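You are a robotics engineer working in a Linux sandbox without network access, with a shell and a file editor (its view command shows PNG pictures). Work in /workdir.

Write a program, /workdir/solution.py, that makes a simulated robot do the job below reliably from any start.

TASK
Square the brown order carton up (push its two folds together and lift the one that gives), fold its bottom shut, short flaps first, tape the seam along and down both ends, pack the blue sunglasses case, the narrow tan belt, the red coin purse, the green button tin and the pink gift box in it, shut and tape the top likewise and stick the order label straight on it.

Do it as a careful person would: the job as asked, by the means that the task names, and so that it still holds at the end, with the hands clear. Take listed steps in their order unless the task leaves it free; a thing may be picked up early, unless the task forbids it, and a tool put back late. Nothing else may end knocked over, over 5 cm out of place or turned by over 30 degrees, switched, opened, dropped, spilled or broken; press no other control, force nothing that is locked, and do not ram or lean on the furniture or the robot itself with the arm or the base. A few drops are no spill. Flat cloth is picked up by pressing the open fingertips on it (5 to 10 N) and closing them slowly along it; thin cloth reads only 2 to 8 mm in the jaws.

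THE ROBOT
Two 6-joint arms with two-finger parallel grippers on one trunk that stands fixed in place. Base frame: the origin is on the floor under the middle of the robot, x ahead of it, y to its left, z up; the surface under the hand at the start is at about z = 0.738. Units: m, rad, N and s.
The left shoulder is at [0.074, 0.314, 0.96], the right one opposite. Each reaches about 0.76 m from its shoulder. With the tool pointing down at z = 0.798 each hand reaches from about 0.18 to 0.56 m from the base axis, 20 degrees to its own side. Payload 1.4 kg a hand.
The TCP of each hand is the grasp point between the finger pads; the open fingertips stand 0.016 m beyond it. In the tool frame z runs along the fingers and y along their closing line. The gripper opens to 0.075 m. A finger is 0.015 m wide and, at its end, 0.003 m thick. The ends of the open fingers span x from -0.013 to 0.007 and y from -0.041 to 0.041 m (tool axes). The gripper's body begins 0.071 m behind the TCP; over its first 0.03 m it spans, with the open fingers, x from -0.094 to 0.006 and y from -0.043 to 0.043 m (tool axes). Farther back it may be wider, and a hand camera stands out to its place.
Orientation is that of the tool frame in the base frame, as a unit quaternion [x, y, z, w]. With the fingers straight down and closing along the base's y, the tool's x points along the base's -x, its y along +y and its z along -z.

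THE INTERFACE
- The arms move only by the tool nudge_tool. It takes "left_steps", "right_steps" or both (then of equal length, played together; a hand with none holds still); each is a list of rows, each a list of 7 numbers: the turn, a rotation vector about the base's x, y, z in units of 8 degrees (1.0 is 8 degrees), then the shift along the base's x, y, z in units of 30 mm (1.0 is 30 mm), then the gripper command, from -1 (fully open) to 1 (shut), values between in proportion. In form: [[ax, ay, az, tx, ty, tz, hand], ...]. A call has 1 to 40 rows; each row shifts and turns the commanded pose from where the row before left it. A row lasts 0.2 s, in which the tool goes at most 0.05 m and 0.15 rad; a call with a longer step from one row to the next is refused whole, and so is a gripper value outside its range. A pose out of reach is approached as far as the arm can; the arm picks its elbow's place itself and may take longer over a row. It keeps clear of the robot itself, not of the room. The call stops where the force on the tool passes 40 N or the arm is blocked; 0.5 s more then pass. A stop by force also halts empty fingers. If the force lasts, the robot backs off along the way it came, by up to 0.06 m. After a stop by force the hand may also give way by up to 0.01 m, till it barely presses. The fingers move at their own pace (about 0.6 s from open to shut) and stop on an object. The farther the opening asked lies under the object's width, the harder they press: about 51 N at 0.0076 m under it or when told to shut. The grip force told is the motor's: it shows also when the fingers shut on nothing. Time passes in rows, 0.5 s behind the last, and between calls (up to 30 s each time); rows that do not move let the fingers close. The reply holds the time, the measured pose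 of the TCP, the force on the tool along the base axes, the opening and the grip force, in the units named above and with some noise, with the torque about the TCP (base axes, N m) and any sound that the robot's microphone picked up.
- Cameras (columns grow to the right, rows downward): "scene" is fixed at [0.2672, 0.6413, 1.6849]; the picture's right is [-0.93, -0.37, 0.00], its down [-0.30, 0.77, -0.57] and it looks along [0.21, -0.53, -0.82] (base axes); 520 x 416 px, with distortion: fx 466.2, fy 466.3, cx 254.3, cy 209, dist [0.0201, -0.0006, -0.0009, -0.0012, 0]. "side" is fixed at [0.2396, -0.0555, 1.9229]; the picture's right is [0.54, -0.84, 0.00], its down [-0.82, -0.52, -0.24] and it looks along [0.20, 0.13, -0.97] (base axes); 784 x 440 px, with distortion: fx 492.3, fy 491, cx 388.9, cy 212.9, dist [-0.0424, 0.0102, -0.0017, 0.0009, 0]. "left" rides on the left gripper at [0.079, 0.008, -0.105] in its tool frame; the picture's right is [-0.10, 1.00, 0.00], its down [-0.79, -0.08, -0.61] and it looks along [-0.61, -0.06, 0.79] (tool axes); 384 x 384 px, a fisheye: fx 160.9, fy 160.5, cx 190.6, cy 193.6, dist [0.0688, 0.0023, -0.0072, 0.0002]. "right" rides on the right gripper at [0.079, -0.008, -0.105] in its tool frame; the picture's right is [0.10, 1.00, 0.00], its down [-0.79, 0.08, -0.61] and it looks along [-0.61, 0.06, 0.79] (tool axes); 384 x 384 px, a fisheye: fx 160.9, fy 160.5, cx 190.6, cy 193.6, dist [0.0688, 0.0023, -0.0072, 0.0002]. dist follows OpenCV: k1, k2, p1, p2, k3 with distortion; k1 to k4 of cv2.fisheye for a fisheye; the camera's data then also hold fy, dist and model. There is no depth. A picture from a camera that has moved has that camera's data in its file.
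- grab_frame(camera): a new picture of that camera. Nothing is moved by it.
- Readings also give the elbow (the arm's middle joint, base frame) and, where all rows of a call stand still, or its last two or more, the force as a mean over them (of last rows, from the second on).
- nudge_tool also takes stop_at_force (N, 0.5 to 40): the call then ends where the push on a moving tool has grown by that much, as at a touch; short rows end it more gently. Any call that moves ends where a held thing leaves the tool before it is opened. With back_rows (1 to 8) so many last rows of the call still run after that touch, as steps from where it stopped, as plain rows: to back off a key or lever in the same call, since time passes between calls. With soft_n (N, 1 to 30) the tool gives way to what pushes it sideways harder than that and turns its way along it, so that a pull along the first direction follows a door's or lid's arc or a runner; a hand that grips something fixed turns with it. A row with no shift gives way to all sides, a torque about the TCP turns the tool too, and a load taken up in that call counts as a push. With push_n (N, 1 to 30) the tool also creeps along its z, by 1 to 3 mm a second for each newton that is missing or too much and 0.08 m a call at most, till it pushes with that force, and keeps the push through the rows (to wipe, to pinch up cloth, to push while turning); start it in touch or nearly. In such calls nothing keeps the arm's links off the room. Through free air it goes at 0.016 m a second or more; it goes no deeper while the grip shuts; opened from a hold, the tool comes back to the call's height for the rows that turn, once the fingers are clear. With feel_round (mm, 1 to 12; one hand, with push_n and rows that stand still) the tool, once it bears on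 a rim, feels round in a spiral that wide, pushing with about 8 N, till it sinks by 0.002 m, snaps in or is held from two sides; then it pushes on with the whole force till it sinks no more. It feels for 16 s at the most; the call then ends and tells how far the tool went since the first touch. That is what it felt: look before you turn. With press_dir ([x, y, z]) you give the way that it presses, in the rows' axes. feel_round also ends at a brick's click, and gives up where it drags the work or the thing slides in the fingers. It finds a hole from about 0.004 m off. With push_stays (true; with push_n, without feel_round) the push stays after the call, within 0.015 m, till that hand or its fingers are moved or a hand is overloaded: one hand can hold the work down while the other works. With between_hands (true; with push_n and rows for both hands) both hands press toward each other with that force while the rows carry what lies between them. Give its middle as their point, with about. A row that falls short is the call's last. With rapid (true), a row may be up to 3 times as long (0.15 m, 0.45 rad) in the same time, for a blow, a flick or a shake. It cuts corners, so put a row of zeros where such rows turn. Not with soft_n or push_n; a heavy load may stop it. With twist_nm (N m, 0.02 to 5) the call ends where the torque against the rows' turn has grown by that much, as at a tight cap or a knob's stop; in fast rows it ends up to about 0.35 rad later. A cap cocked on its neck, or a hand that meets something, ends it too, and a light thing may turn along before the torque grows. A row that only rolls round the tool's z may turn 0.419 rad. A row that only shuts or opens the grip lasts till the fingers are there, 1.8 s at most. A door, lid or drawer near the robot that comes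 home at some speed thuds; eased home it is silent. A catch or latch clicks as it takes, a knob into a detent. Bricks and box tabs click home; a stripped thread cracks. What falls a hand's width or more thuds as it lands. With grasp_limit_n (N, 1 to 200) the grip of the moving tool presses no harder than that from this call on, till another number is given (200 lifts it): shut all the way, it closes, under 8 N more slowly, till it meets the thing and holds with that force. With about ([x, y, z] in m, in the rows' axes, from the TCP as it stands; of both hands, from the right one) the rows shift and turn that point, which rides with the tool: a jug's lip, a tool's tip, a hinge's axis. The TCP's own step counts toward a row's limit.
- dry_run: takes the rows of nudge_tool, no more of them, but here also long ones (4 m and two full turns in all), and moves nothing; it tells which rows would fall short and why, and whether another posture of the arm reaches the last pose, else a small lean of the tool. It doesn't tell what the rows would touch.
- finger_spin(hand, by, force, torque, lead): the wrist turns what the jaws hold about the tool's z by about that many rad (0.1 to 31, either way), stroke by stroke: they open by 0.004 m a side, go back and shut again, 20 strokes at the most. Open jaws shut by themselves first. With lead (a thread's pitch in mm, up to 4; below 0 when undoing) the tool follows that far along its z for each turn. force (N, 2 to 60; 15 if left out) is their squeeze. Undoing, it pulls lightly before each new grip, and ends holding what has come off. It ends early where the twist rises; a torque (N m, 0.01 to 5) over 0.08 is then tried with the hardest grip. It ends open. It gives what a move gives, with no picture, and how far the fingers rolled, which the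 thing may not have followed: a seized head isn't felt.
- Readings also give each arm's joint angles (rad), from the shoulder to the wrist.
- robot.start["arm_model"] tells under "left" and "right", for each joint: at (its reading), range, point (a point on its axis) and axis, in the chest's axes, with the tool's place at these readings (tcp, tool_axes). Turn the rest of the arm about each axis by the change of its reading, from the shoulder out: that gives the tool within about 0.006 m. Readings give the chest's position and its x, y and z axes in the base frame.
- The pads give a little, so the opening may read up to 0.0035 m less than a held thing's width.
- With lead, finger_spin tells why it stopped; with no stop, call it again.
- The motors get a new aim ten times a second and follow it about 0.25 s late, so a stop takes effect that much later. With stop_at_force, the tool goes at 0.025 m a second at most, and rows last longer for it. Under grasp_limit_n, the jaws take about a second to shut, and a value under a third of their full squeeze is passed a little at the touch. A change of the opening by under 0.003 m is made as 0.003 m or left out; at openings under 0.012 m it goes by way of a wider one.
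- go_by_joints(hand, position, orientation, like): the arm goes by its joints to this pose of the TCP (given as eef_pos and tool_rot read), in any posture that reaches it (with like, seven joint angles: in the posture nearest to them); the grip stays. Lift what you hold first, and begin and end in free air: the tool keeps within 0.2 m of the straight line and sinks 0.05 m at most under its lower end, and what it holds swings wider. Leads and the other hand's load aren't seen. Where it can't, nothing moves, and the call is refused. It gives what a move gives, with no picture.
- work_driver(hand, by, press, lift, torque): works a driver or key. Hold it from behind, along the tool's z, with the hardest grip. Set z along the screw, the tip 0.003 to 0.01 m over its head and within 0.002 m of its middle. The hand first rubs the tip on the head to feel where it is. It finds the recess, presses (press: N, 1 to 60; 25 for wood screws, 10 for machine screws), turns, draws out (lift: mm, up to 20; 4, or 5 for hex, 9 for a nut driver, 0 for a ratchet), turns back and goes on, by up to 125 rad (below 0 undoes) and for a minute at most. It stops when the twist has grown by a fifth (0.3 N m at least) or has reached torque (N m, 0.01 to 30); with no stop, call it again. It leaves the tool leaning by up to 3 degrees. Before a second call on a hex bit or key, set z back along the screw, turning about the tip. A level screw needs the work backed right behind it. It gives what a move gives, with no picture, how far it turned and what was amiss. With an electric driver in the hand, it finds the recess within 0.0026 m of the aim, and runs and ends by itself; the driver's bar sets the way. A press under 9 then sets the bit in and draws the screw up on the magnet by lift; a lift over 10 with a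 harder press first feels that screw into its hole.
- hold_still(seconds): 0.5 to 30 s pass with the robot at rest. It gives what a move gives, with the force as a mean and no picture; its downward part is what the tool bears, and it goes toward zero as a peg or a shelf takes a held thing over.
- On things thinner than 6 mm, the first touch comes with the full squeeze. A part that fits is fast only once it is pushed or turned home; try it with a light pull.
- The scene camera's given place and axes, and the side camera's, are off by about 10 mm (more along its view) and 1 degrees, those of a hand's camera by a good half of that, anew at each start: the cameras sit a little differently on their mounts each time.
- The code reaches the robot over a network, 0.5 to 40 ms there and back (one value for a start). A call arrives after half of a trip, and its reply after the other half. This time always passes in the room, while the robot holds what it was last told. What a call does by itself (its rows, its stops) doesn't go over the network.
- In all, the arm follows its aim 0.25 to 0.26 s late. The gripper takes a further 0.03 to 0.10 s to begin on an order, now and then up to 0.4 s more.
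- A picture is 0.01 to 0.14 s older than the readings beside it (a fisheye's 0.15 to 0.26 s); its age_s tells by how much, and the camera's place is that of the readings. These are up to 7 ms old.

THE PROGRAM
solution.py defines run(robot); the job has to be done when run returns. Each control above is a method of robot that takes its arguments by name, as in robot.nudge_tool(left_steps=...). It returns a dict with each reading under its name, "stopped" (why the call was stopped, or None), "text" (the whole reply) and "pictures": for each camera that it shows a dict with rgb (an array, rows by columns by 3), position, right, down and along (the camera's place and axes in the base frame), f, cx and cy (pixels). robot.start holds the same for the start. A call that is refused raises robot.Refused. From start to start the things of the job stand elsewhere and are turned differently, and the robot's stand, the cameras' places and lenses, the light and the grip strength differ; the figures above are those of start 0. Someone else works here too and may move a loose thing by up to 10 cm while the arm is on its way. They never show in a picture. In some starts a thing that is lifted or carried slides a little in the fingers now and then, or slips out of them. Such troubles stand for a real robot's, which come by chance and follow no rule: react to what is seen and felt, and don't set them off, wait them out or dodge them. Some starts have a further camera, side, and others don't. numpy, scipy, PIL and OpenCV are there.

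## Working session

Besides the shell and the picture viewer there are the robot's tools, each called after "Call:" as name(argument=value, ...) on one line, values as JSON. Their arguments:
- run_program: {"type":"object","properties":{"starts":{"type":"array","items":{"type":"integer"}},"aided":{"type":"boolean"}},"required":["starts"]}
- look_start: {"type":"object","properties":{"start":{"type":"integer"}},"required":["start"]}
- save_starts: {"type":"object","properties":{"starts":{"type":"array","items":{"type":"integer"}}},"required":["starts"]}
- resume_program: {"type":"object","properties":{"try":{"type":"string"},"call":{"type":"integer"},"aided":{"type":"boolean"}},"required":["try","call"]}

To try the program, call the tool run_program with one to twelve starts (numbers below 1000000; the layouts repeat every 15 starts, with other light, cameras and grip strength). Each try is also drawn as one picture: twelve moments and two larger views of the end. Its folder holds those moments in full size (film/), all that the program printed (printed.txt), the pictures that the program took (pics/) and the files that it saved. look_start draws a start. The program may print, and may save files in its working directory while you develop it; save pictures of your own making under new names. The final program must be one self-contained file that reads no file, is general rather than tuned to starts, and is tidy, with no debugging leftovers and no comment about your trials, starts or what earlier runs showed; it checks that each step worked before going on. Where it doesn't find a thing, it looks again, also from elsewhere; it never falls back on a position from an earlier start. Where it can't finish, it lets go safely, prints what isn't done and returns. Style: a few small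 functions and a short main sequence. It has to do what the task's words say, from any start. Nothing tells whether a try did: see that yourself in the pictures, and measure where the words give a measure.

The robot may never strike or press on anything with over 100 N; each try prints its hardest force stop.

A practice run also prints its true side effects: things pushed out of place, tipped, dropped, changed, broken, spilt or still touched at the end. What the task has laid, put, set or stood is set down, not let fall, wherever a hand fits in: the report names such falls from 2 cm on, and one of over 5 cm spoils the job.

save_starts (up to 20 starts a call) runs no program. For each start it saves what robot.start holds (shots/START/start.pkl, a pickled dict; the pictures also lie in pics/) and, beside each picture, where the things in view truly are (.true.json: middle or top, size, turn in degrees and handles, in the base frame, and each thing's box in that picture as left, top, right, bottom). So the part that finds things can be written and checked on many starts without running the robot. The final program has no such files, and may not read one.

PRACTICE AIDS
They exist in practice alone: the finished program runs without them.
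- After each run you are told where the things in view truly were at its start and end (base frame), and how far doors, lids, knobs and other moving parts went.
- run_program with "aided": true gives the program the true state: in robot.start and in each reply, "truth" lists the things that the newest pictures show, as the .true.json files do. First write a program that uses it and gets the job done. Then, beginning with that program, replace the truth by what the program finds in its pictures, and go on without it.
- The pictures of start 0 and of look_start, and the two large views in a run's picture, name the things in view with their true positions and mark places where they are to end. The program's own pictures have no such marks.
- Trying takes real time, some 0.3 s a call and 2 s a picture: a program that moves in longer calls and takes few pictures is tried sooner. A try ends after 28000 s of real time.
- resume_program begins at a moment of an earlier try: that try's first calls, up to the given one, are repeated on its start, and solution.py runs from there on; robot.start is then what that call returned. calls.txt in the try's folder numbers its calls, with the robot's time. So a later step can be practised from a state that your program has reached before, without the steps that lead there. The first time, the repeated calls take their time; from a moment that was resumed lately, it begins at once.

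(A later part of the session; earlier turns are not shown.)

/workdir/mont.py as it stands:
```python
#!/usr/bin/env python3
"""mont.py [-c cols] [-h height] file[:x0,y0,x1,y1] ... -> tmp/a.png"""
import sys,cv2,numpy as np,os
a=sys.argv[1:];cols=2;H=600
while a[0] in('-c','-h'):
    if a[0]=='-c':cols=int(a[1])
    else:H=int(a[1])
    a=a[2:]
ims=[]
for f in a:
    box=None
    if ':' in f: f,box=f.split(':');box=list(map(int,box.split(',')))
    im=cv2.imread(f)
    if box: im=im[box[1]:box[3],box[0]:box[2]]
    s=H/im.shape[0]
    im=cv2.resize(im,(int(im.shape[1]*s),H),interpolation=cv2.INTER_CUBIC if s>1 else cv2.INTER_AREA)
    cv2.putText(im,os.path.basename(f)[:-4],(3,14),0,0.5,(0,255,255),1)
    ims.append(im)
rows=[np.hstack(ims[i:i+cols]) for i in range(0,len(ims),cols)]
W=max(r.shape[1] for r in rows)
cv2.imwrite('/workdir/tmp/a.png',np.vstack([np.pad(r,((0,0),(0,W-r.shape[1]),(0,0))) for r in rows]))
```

View /workdir/tmp/b.png

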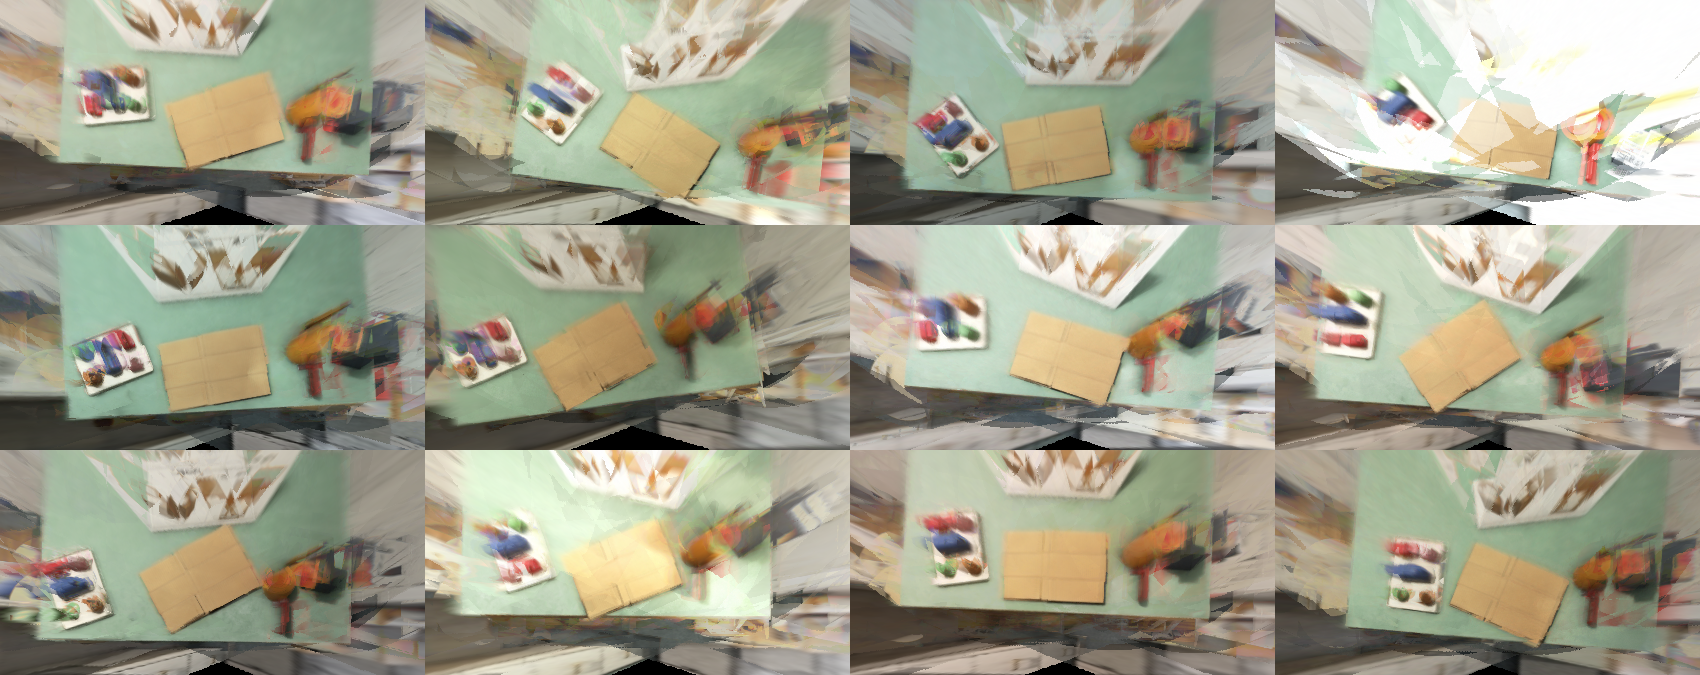

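View /workdir/tmp/a.png

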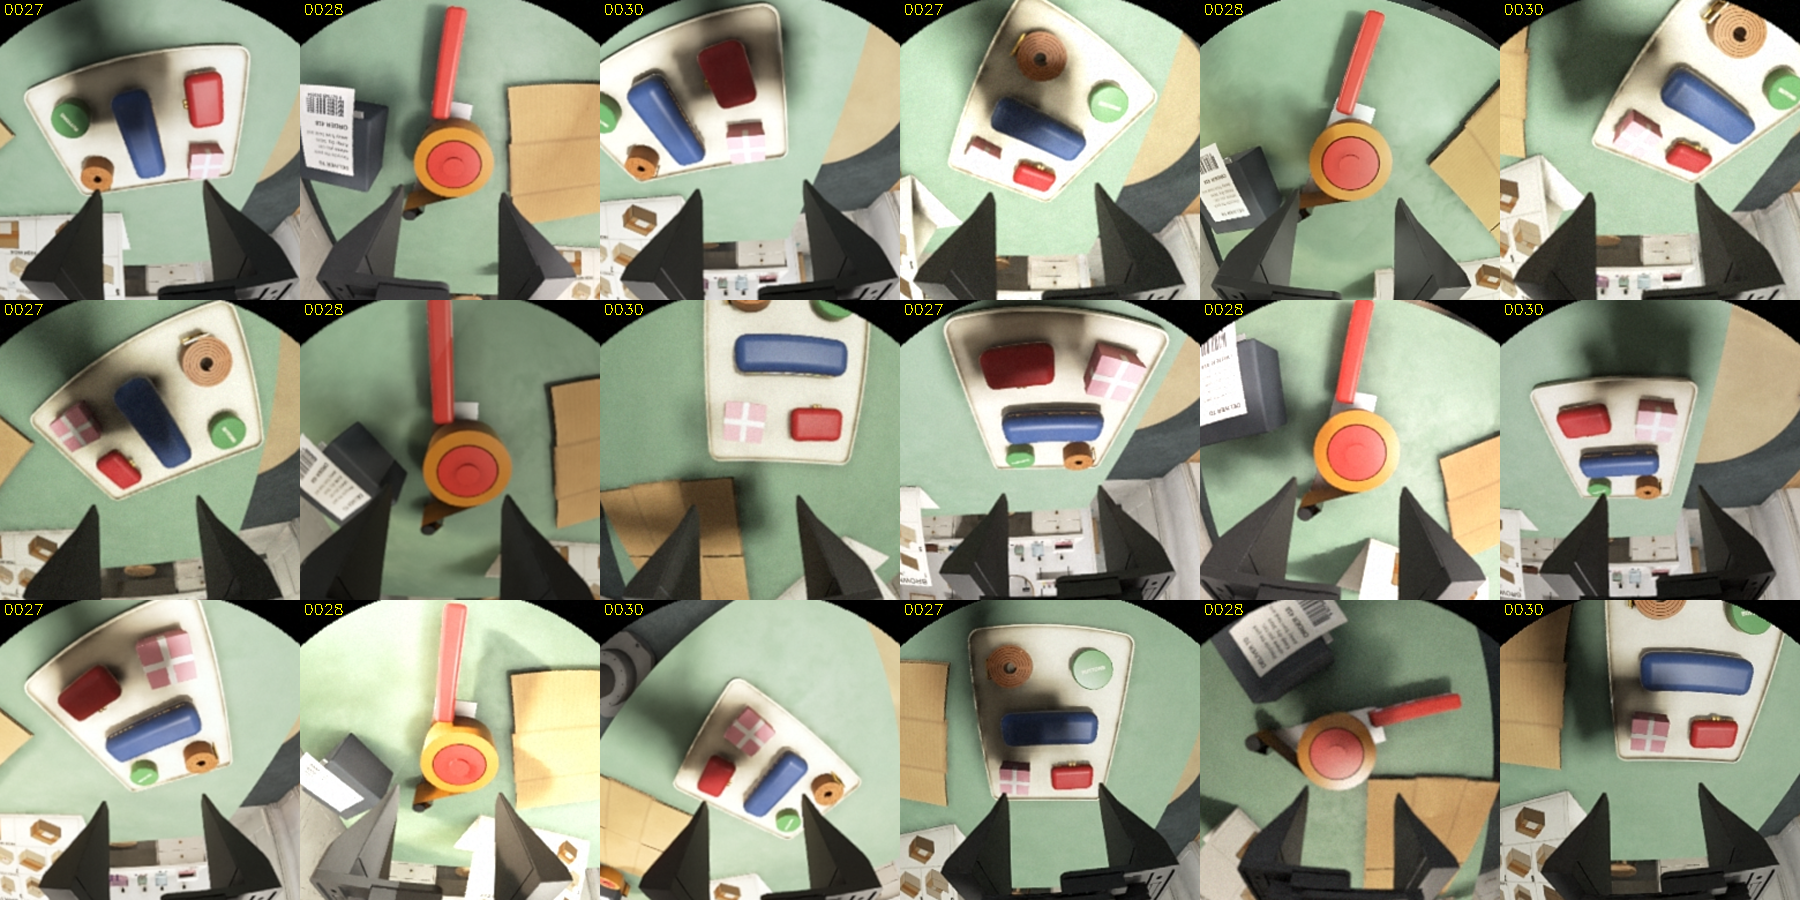

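```bash
cd /workdir && python3 mont.py -c 7 -h 250 runs/052_start18/v/*.png; cat runs/052_start18/pics/$(ls runs/052_start18/pics | grep right.json | tail -1) | tr -d ' \n' | cut -c1-700
```

```text
{"position":[0.3486,-0.6048,1.0848],"right":[-0.9101,0.4115,-0.0496],"down":[0.3197,0.7731,0.5478],"along":[0.2637,0.4826,-0.8352],"f":160.9,"cx":190.6,"cy":193.6,"fy":160.5,"dist":[0.0688,0.0023,-0.0072,0.0002],"model":"fisheye","age_s":0.23}
```

View /workdir/tmp/a.png

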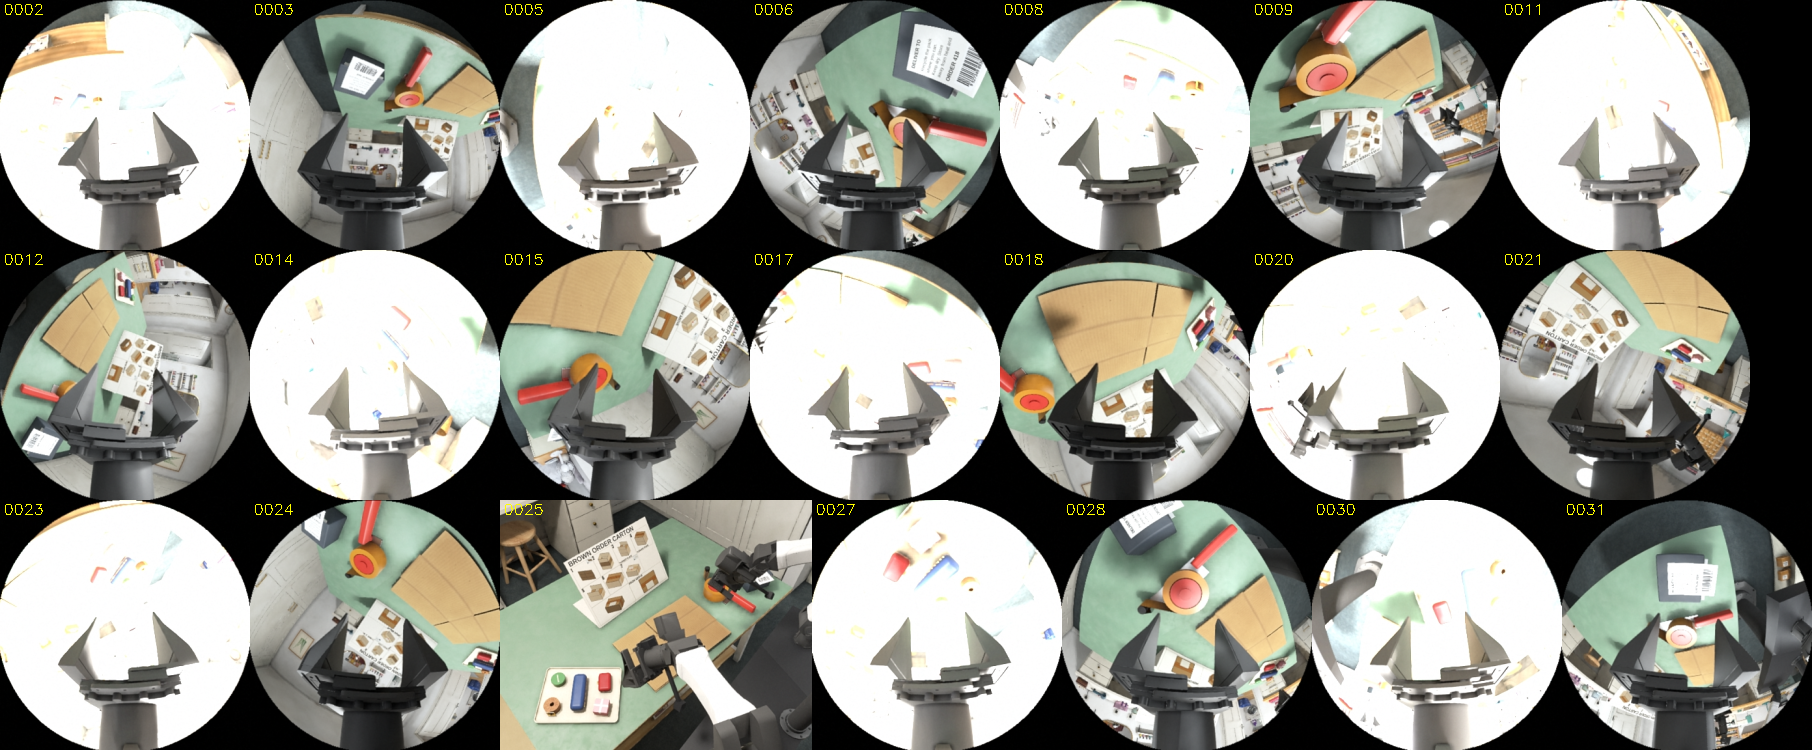

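```bash
cd /workdir; ls; wc -l src/*.py dev.py exp.py; cat src/10_geometry.py
```

```text
__pycache__
dev.py
exp.py
mont.py
old
pics
runs
shots
solution.py
src
start0
tmp
  196 src/10_geometry.py
  163 src/20_camera.py
  116 src/30_rig.py
   92 dev.py
   62 exp.py
  629 total
"""Sets up the order carton, packs it, tapes it and labels it, with two arms and their cameras.

Poses are 4 x 4 matrices in the base frame. Lengths are in metres; angles that are written out
are in degrees, joint angles in radians.
"""
import itertools

import cv2
import numpy as np
from scipy import ndimage, optimize, sparse
from scipy.spatial.transform import Rotation

LEFT, RIGHT = HANDS = ("left", "right")
SIDE = {LEFT: 1.0, RIGHT: -1.0}
X, Y, Z = np.eye(3)


class Trouble(Exception):
    """A step has not worked."""


# ---------------------------------------------------------------- poses

def dot(a, b):
    return (a * b).sum(-1)


def norm(v):
    return np.linalg.norm(v, axis=-1)


def unit(v):
    v = np.asarray(v, float)
    return v / (norm(v)[..., None] + 1e-12)


def frame(origin, axes=np.eye(3)):
    pose = np.zeros(np.broadcast_shapes(np.shape(origin)[:-1], np.shape(axes)[:-2]) + (4, 4))
    pose[..., :3, :3], pose[..., :3, 3], pose[..., 3, 3] = axes, origin, 1
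    return pose


def shift(x=0.0, y=0.0, z=0.0):
    return frame([x, y, z])


def twist(vector):
    """The pose that is shifted by the first three numbers and turned by the last three."""
    return frame(vector[..., :3], Rotation.from_rotvec(vector[..., 3:]).as_matrix())


def turn(axis, degrees):
    return frame(np.zeros(3), cv2.Rodrigues(unit(axis) * np.radians(degrees))[0])


def pointing(origin, along, across):
    """The pose whose z runs along `along` and whose y lies nearest to `across`."""
    z = unit(along)
    x = unit(np.cross(across, z))
    return frame(origin, np.stack([x, np.cross(z, x), z], -1))


def inverse(pose):
    return np.linalg.inv(pose)


def place(pose):
    return pose[..., :3, 3]


def heading(pose):
    return np.degrees(np.arctan2(pose[1, 0], pose[0, 0]))


def apply(pose, points):
    origin = place(pose) if pose.ndim == 2 else place(pose)[..., None, :]
    return np.asarray(points, float) @ pose[..., :3, :3].swapaxes(-1, -2) + origin


def difference(start, end):
    """The shift and the rotation vector, in base axes, that lead from one pose to another."""
    spin = Rotation.from_matrix(end[..., :3, :3] @ start[..., :3, :3].swapaxes(-1, -2))
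    return np.concatenate([place(end) - place(start), spin.as_rotvec()], -1)


def blend(start, end, count):
    """So many even steps from one pose to another."""
    steps = twist(difference(start, end) * np.arange(1, count + 1)[:, None] / count)
    return frame(place(start) + place(steps), steps[:, :3, :3] @ start[:3, :3])


# ---------------------------------------------------------------- the arm

LOW = np.array([-2.583, -1.536, 0.035, -1.536, 0.035, -2.059])
HIGH = np.array([3.019, 2.059, 3.054, 1.536, 3.107, 2.059])
UPPER_ARM, FOREARM, ELBOW_KINK, WRIST, HAND, CRANK = 0.264, 0.2522, 0.2402, 0.0739, 0.1663, 0.044
STIFFNESS = np.array([295.0, 270.0, 270.0, 15.5, 13.0, 10.5])
WIDE = 0.075
FINGERTIP = shift(-0.003, 0, 0.016)


def arm_base(hand):
    return np.array([0.06, 0.3 * SIDE[hand], 0.96])


def arm_plane(bearing):
    outward = np.stack([np.cos(bearing), np.sin(bearing), 0 * bearing], -1)
    return outward, np.cross(Z, outward)


def mix(angle, first, second):
    return np.cos(angle)[..., None] * first + np.sin(angle)[..., None] * second


def arm_links(hand, joints):
    """The places of shoulder, elbow, both wrist joints and the wrist motor; the tool's pose."""
    q, side = np.moveaxis(np.asarray(joints, float), -1, 0), SIDE[hand]
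    outward, normal = arm_plane(-side * q[0])
    pitch = q[1] + q[2] + q[3]
    shoulder = arm_base(hand) + 0.02 * outward
    elbow = shoulder + UPPER_ARM * mix(q[1], Z, outward)
    bend = elbow + FOREARM * mix(q[1] + q[2] - ELBOW_KINK, Z, outward)
    wrist = bend + WRIST * mix(pitch, Z, outward)
    z = mix(side * (q[4] - np.pi / 2), mix(pitch, Z, outward), normal)
    unrolled = mix(pitch, outward, -Z)
    x = mix(-side * q[5], unrolled, np.cross(z, unrolled))
    tool = frame(wrist + HAND * z + CRANK * x, np.stack([x, np.cross(z, x), z], -1))
    return shoulder, elbow, bend, wrist, wrist - 0.05 * unrolled, tool


def tool_pose(hand, joints):
    return arm_links(hand, joints)[-1]


def solve_arm(hand, pose):
    """The joint angles for tool poses, and the room to the nearest limit (below 0: too far)."""
    side, x, z = SIDE[hand], pose[..., :3, 0], pose[..., :3, 2]
    wrist = place(pose) - HAND * z - CRANK * x - arm_base(hand)
    bearing = np.arctan2(wrist[..., 1], wrist[..., 0])
    outward, normal = arm_plane(bearing)
    pitch = (np.arctan2(dot(z, outward), z[..., 2]) + 0.5) % (2 * np.pi) - 0.5
    far = dot(wrist, outward) - 0.02 - WRIST * np.sin(pitch)
    high = wrist[..., 2] - WRIST * np.cos(pitch)
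    stretch = (far ** 2 + high ** 2 - UPPER_ARM ** 2 - FOREARM ** 2) / (2 * UPPER_ARM * FOREARM)
    bend = np.arccos(np.clip(stretch, -1, 1))
    lean = np.arctan2(far, high) - np.arctan2(FOREARM * np.sin(bend),
                                              UPPER_ARM + FOREARM * np.cos(bend))
    unrolled = mix(pitch, outward, -Z)
    roll = np.arctan2(dot(x, np.cross(z, unrolled)), dot(x, unrolled))
    swing = np.arcsin(np.clip(dot(z, normal), -1, 1))
    joints = np.stack([-side * bearing, lean, bend + ELBOW_KINK, pitch - lean - bend - ELBOW_KINK,
                       np.pi / 2 + side * swing, -side * roll], -1)
    room = np.minimum(joints - LOW, HIGH - joints).min(-1)
    return joints, np.minimum(room, 2 * (0.98 - stretch))


def joint_rates(hand, joints, point=FINGERTIP):
    """How a frame that rides on the tool shifts and turns with each joint."""
    return difference(tool_pose(hand, joints) @ point,
                      tool_pose(hand, joints + 1e-5 * np.eye(6)) @ point) / 1e-5


def bearing_on(hand, pose, force, point=FINGERTIP):
    """The pose to ask for, so that the soft arm stands at `pose` and pushes with `force`."""
    joints = solve_arm(hand, pose)[0]
    give = joint_rates(hand, joints, point)[:, :3] @ force / STIFFNESS
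    return tool_pose(hand, joints + give) @ inverse(tool_pose(hand, joints)) @ pose


def beads(start, end, count):
    """Balls (x, y, z, radius) in a line."""
    return np.linspace(start, end, count)


def hand_balls(gap):
    """Balls that fill a hand, in its tool frame."""
    finger = np.vstack([beads((0.004, 0.002, 0.013, 0.003), (-0.006, 0.012, -0.05, 0.013), 6),
                        beads((-0.01, 0.002, 0.013, 0.003), (-0.06, 0.012, -0.05, 0.013), 6)])
    finger[:, 1] += gap / 2
    rails = [beads((x, -0.032, -0.083, 0.013), (x, 0.032, -0.083, 0.013), 4)
             for x in (-0.082, -0.006)]
    return np.vstack([finger, finger * [1, -1, 1, 1], *rails,
                      beads((-CRANK, 0, -0.1, 0.033), (-CRANK, 0, -0.16, 0.033), 3),
                      beads((0, 0, -0.14, 0.012), (0.06, 0, -0.13, 0.012), 4),
                      [(0.086, 0, -0.118, 0.026)]])


def arm_balls(hand, joints, in_hand):
    """The middles and radii of balls that fill an arm; `in_hand` are those on its tool."""
    *links, tool = arm_links(hand, joints)
    stations = np.r_[np.linspace(0.25, 2, 10), 3, 4]
    weights = np.array([np.interp(stations, range(5), row) for row in np.eye(5)]).T
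    middles = np.concatenate([weights @ np.stack(links, -2), apply(tool, in_hand[:, :3])], -2)
    return middles, np.r_[weights @ [0.045, 0.065, 0.043, 0.036, 0.04], in_hand[:, 3]]
```

```bash
cd /workdir; cat src/20_camera.py src/30_rig.py
```

```text
# ---------------------------------------------------------------- the hand cameras

TIP_CORNERS = np.array([[0.007, -0.0387, 0.014], [0.007, 0.0387, 0.014]])
JOINT_PLAY = np.radians([0.3, 0.3, 0.3, 0.35, 0.4, 0.5])
HAND_OUTLINE = np.array([[0.014, 0.008, 0.02], [0.005, 0.04, -0.05], [-0.03, 0.05, -0.075],
                         [-0.015, 0.01, -0.1], [-0.015, 0.0, -0.2]])


class View:
    """A picture of a hand's fisheye camera, with the best known pose of that camera."""

    def __init__(self, hand, picture, joints, gap):
        self.hand, self.joints, self.gap, self.rgb = hand, joints, gap, picture["rgb"]
        self.focal = np.array([picture["f"], picture["fy"]])
        self.centre = np.array([picture["cx"], picture["cy"]])
        self.angles = np.linspace(0, 1.6, 400)
        self.radii = self.angles * np.polyval([*picture["dist"][::-1], 1], self.angles ** 2)
        self.pose = pointing(picture["position"], picture["along"], picture["down"])
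        self.mount = inverse(tool_pose(hand, joints)) @ self.pose

    @property
    def tool(self):
        return self.pose @ inverse(self.mount)

    def pixels(self, points):
        local = apply(inverse(self.pose), points)
        angle = np.arctan2(norm(local[..., :2]), local[..., 2])
        radius = np.interp(angle, self.angles, self.radii)
        return unit(local[..., :2]) * radius[..., None] * self.focal + self.centre

    def bearings(self, pixels):
        """The unit rays through pixels, in the camera's axes."""
        flat = (pixels - self.centre) / self.focal
        angle = np.interp(norm(flat), self.radii, self.angles)[..., None]
        return np.concatenate([unit(flat) * np.sin(angle), np.cos(angle)], -1)

    def clear_mask(self):
        """The pixels that show the room, not the hand or the rim of the lens."""
        mask = np.zeros(self.rgb.shape[:2], np.uint8)
        half = len(mask) // 2
        cv2.circle(mask, (half, half), half - 7, 1, -1)
        edge = HAND_OUTLINE + np.outer([self.gap, self.gap, WIDE, WIDE, WIDE], Y) / 2
        outline = self.pixels(apply(self.tool, np.vstack([edge, edge[::-1] * [1, -1, 1]])))
        return cv2.fillPoly(mask, [outline.round().astype(np.int32)], 0)

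    def find_features(self):
        grey = cv2.cvtColor(self.rgb, cv2.COLOR_RGB2GRAY)
        finder = cv2.SIFT_create(1200, contrastThreshold=0.015)
        spots, looks = finder.detectAndCompute(grey, self.clear_mask())
        if len(spots) < 2:
            self.rays, self.looks = np.tile(Z, (2, 1)), np.zeros((2, 128), np.float32)
            return
        self.rays = self.bearings(np.array([spot.pt for spot in spots]) - 0.25)
        self.looks = np.sqrt(looks / looks.sum(1, keepdims=True))


def match_features(views, pairs):
    """For every feature that a pair of views shares: both view numbers and both rays."""
    found = []
    for i, j in pairs:
        if norm(place(views[i].pose) - place(views[j].pose)) < 0.04:
            continue
        alike = views[i].looks @ views[j].looks.T
        best = alike.argmax(1)
        second, first = np.partition(alike, -2, axis=1)[:, -2:].T
        good = (1 - first < 0.6 * (1 - second)) & (alike.argmax(0)[best] == np.arange(len(best)))
        found.append((np.full(good.sum(), i), np.full(good.sum(), j),
                      views[i].rays[good], views[j].rays[best[good]]))
    return [np.concatenate(column) for column in zip(*found)]


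def ray_misses(poses, matches):
    """By what angle each matched pair of rays fails to meet, and its slopes over both poses."""
    i, j, ray_i, ray_j = matches
    a, b = dot(poses[i, :3, :3], ray_i[:, None]), dot(poses[j, :3, :3], ray_j[:, None])
    base = place(poses)[j] - place(poses)[i]
    off_a, off_b = (base - ray * dot(ray, base)[:, None] for ray in (a, b))
    scale = np.hypot(norm(off_a), norm(off_b))[:, None]
    miss = dot(base, np.cross(a, b) / scale)
    moved = np.cross(a, b) - miss[:, None] * (off_a + off_b) / scale
    slopes = np.hstack([-moved, np.cross(a, np.cross(b, base)),
                        moved, np.cross(b, np.cross(base, a))]) / scale
    columns = np.hstack([6 * k[:, None] + np.arange(6) for k in (i, j)])
    return miss, sparse.csr_matrix((slopes.ravel(), columns.ravel(), 12 * np.arange(len(i) + 1)),
                                   shape=(len(i), 6 * len(poses)))


def adjust(poses_of, spread, matches, coarsest):
    """The likeliest values (of the given spread) whose camera poses make matched rays meet."""
    values, nudges = np.zeros(len(spread)), 1e-5 * np.eye(len(spread))
    for tolerance in [*np.geomspace(coarsest, 0.002, 10), *[0.002] * 6]:
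        poses = poses_of(values)
        miss, slopes = ray_misses(poses, matches)
        weight = 1 / (1 + (miss / tolerance) ** 2) / (2 * tolerance)
        slopes = sparse.diags(weight) @ slopes
        chain = np.array([difference(poses, poses_of(values + d)).ravel() for d in nudges]) / 1e-5
        values -= np.linalg.solve(chain @ (slopes.T @ slopes) @ chain.T + np.diag(spread ** -2),
                                  chain @ (slopes.T @ (miss * weight)) + values / spread ** 2)
    return values, int((abs(miss) < 0.004).sum())


def find_mount(views):
    """Where the camera sits on the hand, from the open fingertips that all its pictures share."""
    view, zoom = views[0], 4
    grey = np.percentile([cv2.cvtColor(v.rgb, cv2.COLOR_RGB2GRAY) for v in views], 60, axis=0)
    grey = cv2.resize(grey, None, fx=zoom, fy=zoom, interpolation=cv2.INTER_CUBIC)
    tips = []
    for u, v in (view.pixels(apply(view.tool, TIP_CORNERS)) * zoom).astype(int) - 110:
        patch = grey[v:v + 260, u:u + 220]
        dark = patch < (np.percentile(patch, 2) + np.percentile(patch, 60)) / 2
        blobs, _ = ndimage.label(dark)
        rows, columns = np.nonzero(blobs == blobs[-1, patch[-1].argmin()])
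        tips.append([u + columns[rows < rows.min() + 6].mean(), v + rows.min() - 0.5])
    rays = view.bearings((np.array(tips) + 0.5) / zoom - 0.5) @ view.mount[:3, :3].T
    rays /= np.hypot(rays[:, 0], rays[:, 2])[:, None]
    seen = rays * np.ptp(TIP_CORNERS[:, 1]) / np.ptp(rays[:, 1])
    return frame((TIP_CORNERS - seen).mean(0), view.mount[:3, :3])


def calibrate(views):
    """Puts the views in their true poses; returns each arm's joint offsets and camera mount."""
    own = {hand: [v for v in views if v.hand == hand] for hand in HANDS}
    views = own[LEFT] + own[RIGHT]
    seat = {hand: find_mount(own[hand]) for hand in HANDS}
    pivot = frame(TIP_CORNERS.mean(0))

    def unpack(values):
        for hand, rows in zip(HANDS, values.reshape(2, -1, 6)):
            mount = pivot @ twist(rows[1]) @ inverse(pivot) @ seat[hand]
            joints = np.array([v.joints for v in own[hand]]) + rows[0] + rows[2:]
            yield rows[0], mount, tool_pose(hand, joints) @ mount

    spread = np.tile(np.r_[[0.03] * 6, [0.0005] * 3, [0.008] * 3,
                           np.tile(JOINT_PLAY, len(own[LEFT]))], 2)
    matches = match_features(views, itertools.combinations(range(len(views)), 2))
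    values, support = adjust(lambda v: np.vstack([poses for _, _, poses in unpack(v)]),
                             spread, matches, 0.06)
    if support < 500:
        raise Trouble("the cameras see too little to find their true places")
    offsets, mounts = {}, {}
    for hand, (offsets[hand], mounts[hand], poses) in zip(HANDS, unpack(values)):
        for view, view.pose in zip(own[hand], poses):
            view.mount = mounts[hand]
    return offsets, mounts


def locate(view, offsets, references):
    """Puts a view in its true pose, by the features that it shares with known views."""
    known = np.array([v.pose for v in references])

    def poses_of(play):
        joints = view.joints + offsets + play
        return np.vstack([known, [tool_pose(view.hand, joints) @ view.mount]])

    view.pose = poses_of(0)[-1]
    count = len(references)
    matches = match_features([*references, view], [(count, j) for j in range(count)])
    play, view.support = adjust(poses_of, 2 * JOINT_PLAY, matches, 0.02)
    play *= view.support > 40
    view.pose = poses_of(play)[-1]
    return play


# ---------------------------------------------------------------- moving the robot

class Rig:
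    """Both arms, moved by true tool poses rather than by what the motors read."""

    def __init__(self, robot):
        self.robot, self.reading = robot, robot.start
        self.sent = {hand: self.motor_pose(hand) for hand in HANDS}
        self.pose = dict(self.sent)
        self.opening = dict.fromkeys(HANDS, WIDE)
        self.offsets = {hand: np.zeros(6) for hand in HANDS}
        self.slack = {hand: np.zeros(6) for hand in HANDS}
        self.mounts, self.references = {}, []

    def joints(self, hand):
        return np.delete(self.reading[hand + "_joint angles"], 2)

    def motor_pose(self, hand):
        return frame(self.reading[hand + "_eef_pos"], tool_pose(hand, self.joints(hand))[:3, :3])

    def felt_pose(self, hand):
        joints = solve_arm(hand, self.motor_pose(hand))[0]
        return tool_pose(hand, joints + self.offsets[hand] + self.slack[hand])

    def force(self, hand):
        return np.array(self.reading[hand + "_wrist_force"])

    def gap(self, hand):
        return self.reading[hand + "_finger_gap"]

    def rows(self, hand, poses):
        joints = solve_arm(hand, poses)[0] - self.offsets[hand] - self.slack[hand]
        sent = tool_pose(hand, np.clip(joints, LOW + 0.01, HIGH - 0.01))
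        steps = difference(np.vstack([[self.sent[hand]], sent[:-1]]), sent)
        grip = np.full(len(sent), 1 - 2 * self.opening[hand] / WIDE)
        rows = np.column_stack([np.degrees(steps[:, 3:]) / 8, steps[:, :3] / 0.03, grip])
        return rows.tolist(), sent[-1]

    def play(self, paths, **options):
        """Goes through one pose a row. Returns why the robot stopped early, if it did."""
        for first in range(0, max(map(len, paths.values())), 40):
            part = {hand: np.array(path[first:first + 40]) for hand, path in paths.items()}
            rows = {hand: self.rows(hand, part[hand]) for hand in part}
            steps = {hand + "_steps": rows[hand][0] for hand in part}
            self.reading = self.robot.nudge_tool(**steps, **options)
            for hand in part:
                self.sent[hand], self.pose[hand] = rows[hand][1], part[hand][-1]
                if "now the measured" in self.reading["text"]:
                    self.sent[hand], self.pose[hand] = self.motor_pose(hand), self.felt_pose(hand)
            if self.reading["stopped"]:
                return self.reading["stopped"]
        return None

    def move(self, ways, speed=0.15, spin=0.6, **options):
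        """Moves the hands in step and in straight lines, each through its pose or poses."""
        ways = {hand: np.vstack([[self.pose[hand]], np.reshape(way, (-1, 4, 4))])
                for hand, way in ways.items()}
        legs = np.array([difference(way[:-1], way[1:]) for way in ways.values()])
        seconds = np.maximum(norm(legs[..., :3]) / speed, norm(legs[..., 3:]) / spin).max(0)
        counts = np.maximum(1, np.ceil(seconds / 0.2 - 0.05)).astype(int)
        return self.play({hand: np.vstack([blend(*leg) for leg in zip(way, way[1:], counts)])
                          for hand, way in ways.items()}, **options)

    def swing(self, goals):
        """Moves the hands through free air, all joints turning evenly."""
        ends = {hand: solve_arm(hand, np.array([self.pose[hand], goal]))[0]
                for hand, goal in goals.items()}
        for hand in goals:
            self.slack[hand] = np.zeros(6)
        for count in itertools.count(3):
            paths = {hand: tool_pose(hand, np.linspace(*ends[hand], count)) for hand in ends}
            steps = np.array([difference(path[:-1], path[1:]) for path in paths.values()])
            if norm(steps[..., :3]).max() < 0.033 and norm(steps[..., 3:]).max() < 0.115:
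                return self.play({hand: path[1:] for hand, path in paths.items()})

    def grip(self, openings, **options):
        self.opening.update(openings)
        self.play({hand: [self.pose[hand]] * 2 for hand in openings}, **options)

    def look(self, hand):
        """Takes a picture; once the cameras are calibrated, its pose is the true one."""
        picture = self.robot.grab_frame(camera=hand)["pictures"][hand]
        view = View(hand, picture, self.joints(hand), self.gap(hand))
        view.find_features()
        if self.references:
            view.mount = self.mounts[hand]
            locate(view, self.offsets[hand], self.references)
        return view

    def true_up(self, hand):
        """Looks where a hand in free air truly is, so that its next moves allow for it."""
        view = self.look(hand)
        true, sent = solve_arm(hand, np.array([view.tool, self.sent[hand]]))[0]
        self.slack[hand] = true - sent - self.offsets[hand]
        return view


SURVEY = [((0.28, 0.52, 0.98), (0.7, 0.1, -1), 0), ((0.43, 0.50, 0.93), (0.9, 0.3, -1), 70),
          ((0.42, 0.38, 0.91), (0.5, -1.0, -1), 20), ((0.30, 0.30, 1.05), (1.0, -1.2, -0.8), -70),
          ((0.44, 0.28, 0.92), (1.0, 0.0, -1), -80), ((0.40, 0.17, 0.90), (0.4, -0.5, -1), -20),
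          ((0.42, 0.15, 1.02), (1.0, -0.5, -0.6), 40), ((0.36, 0.25, 0.98), (0.9, 0.5, -1), 20)]


def survey(rig):
    """Looks over the table from many postures and calibrates arms and cameras on the pictures."""
    views = []
    for spot, along, roll in SURVEY:
        mirror = {hand: np.array([1, SIDE[hand], 1]) for hand in HANDS}
        rig.swing({hand: pointing(spot * mirror[hand], along * mirror[hand], Y)
                   @ turn(Z, roll * SIDE[hand]) for hand in HANDS})
        views += [rig.look(hand) for hand in HANDS]
    rig.offsets, rig.mounts = calibrate(views)
    rig.references = views
    rig.pose = {hand: rig.felt_pose(hand) for hand in HANDS}
```

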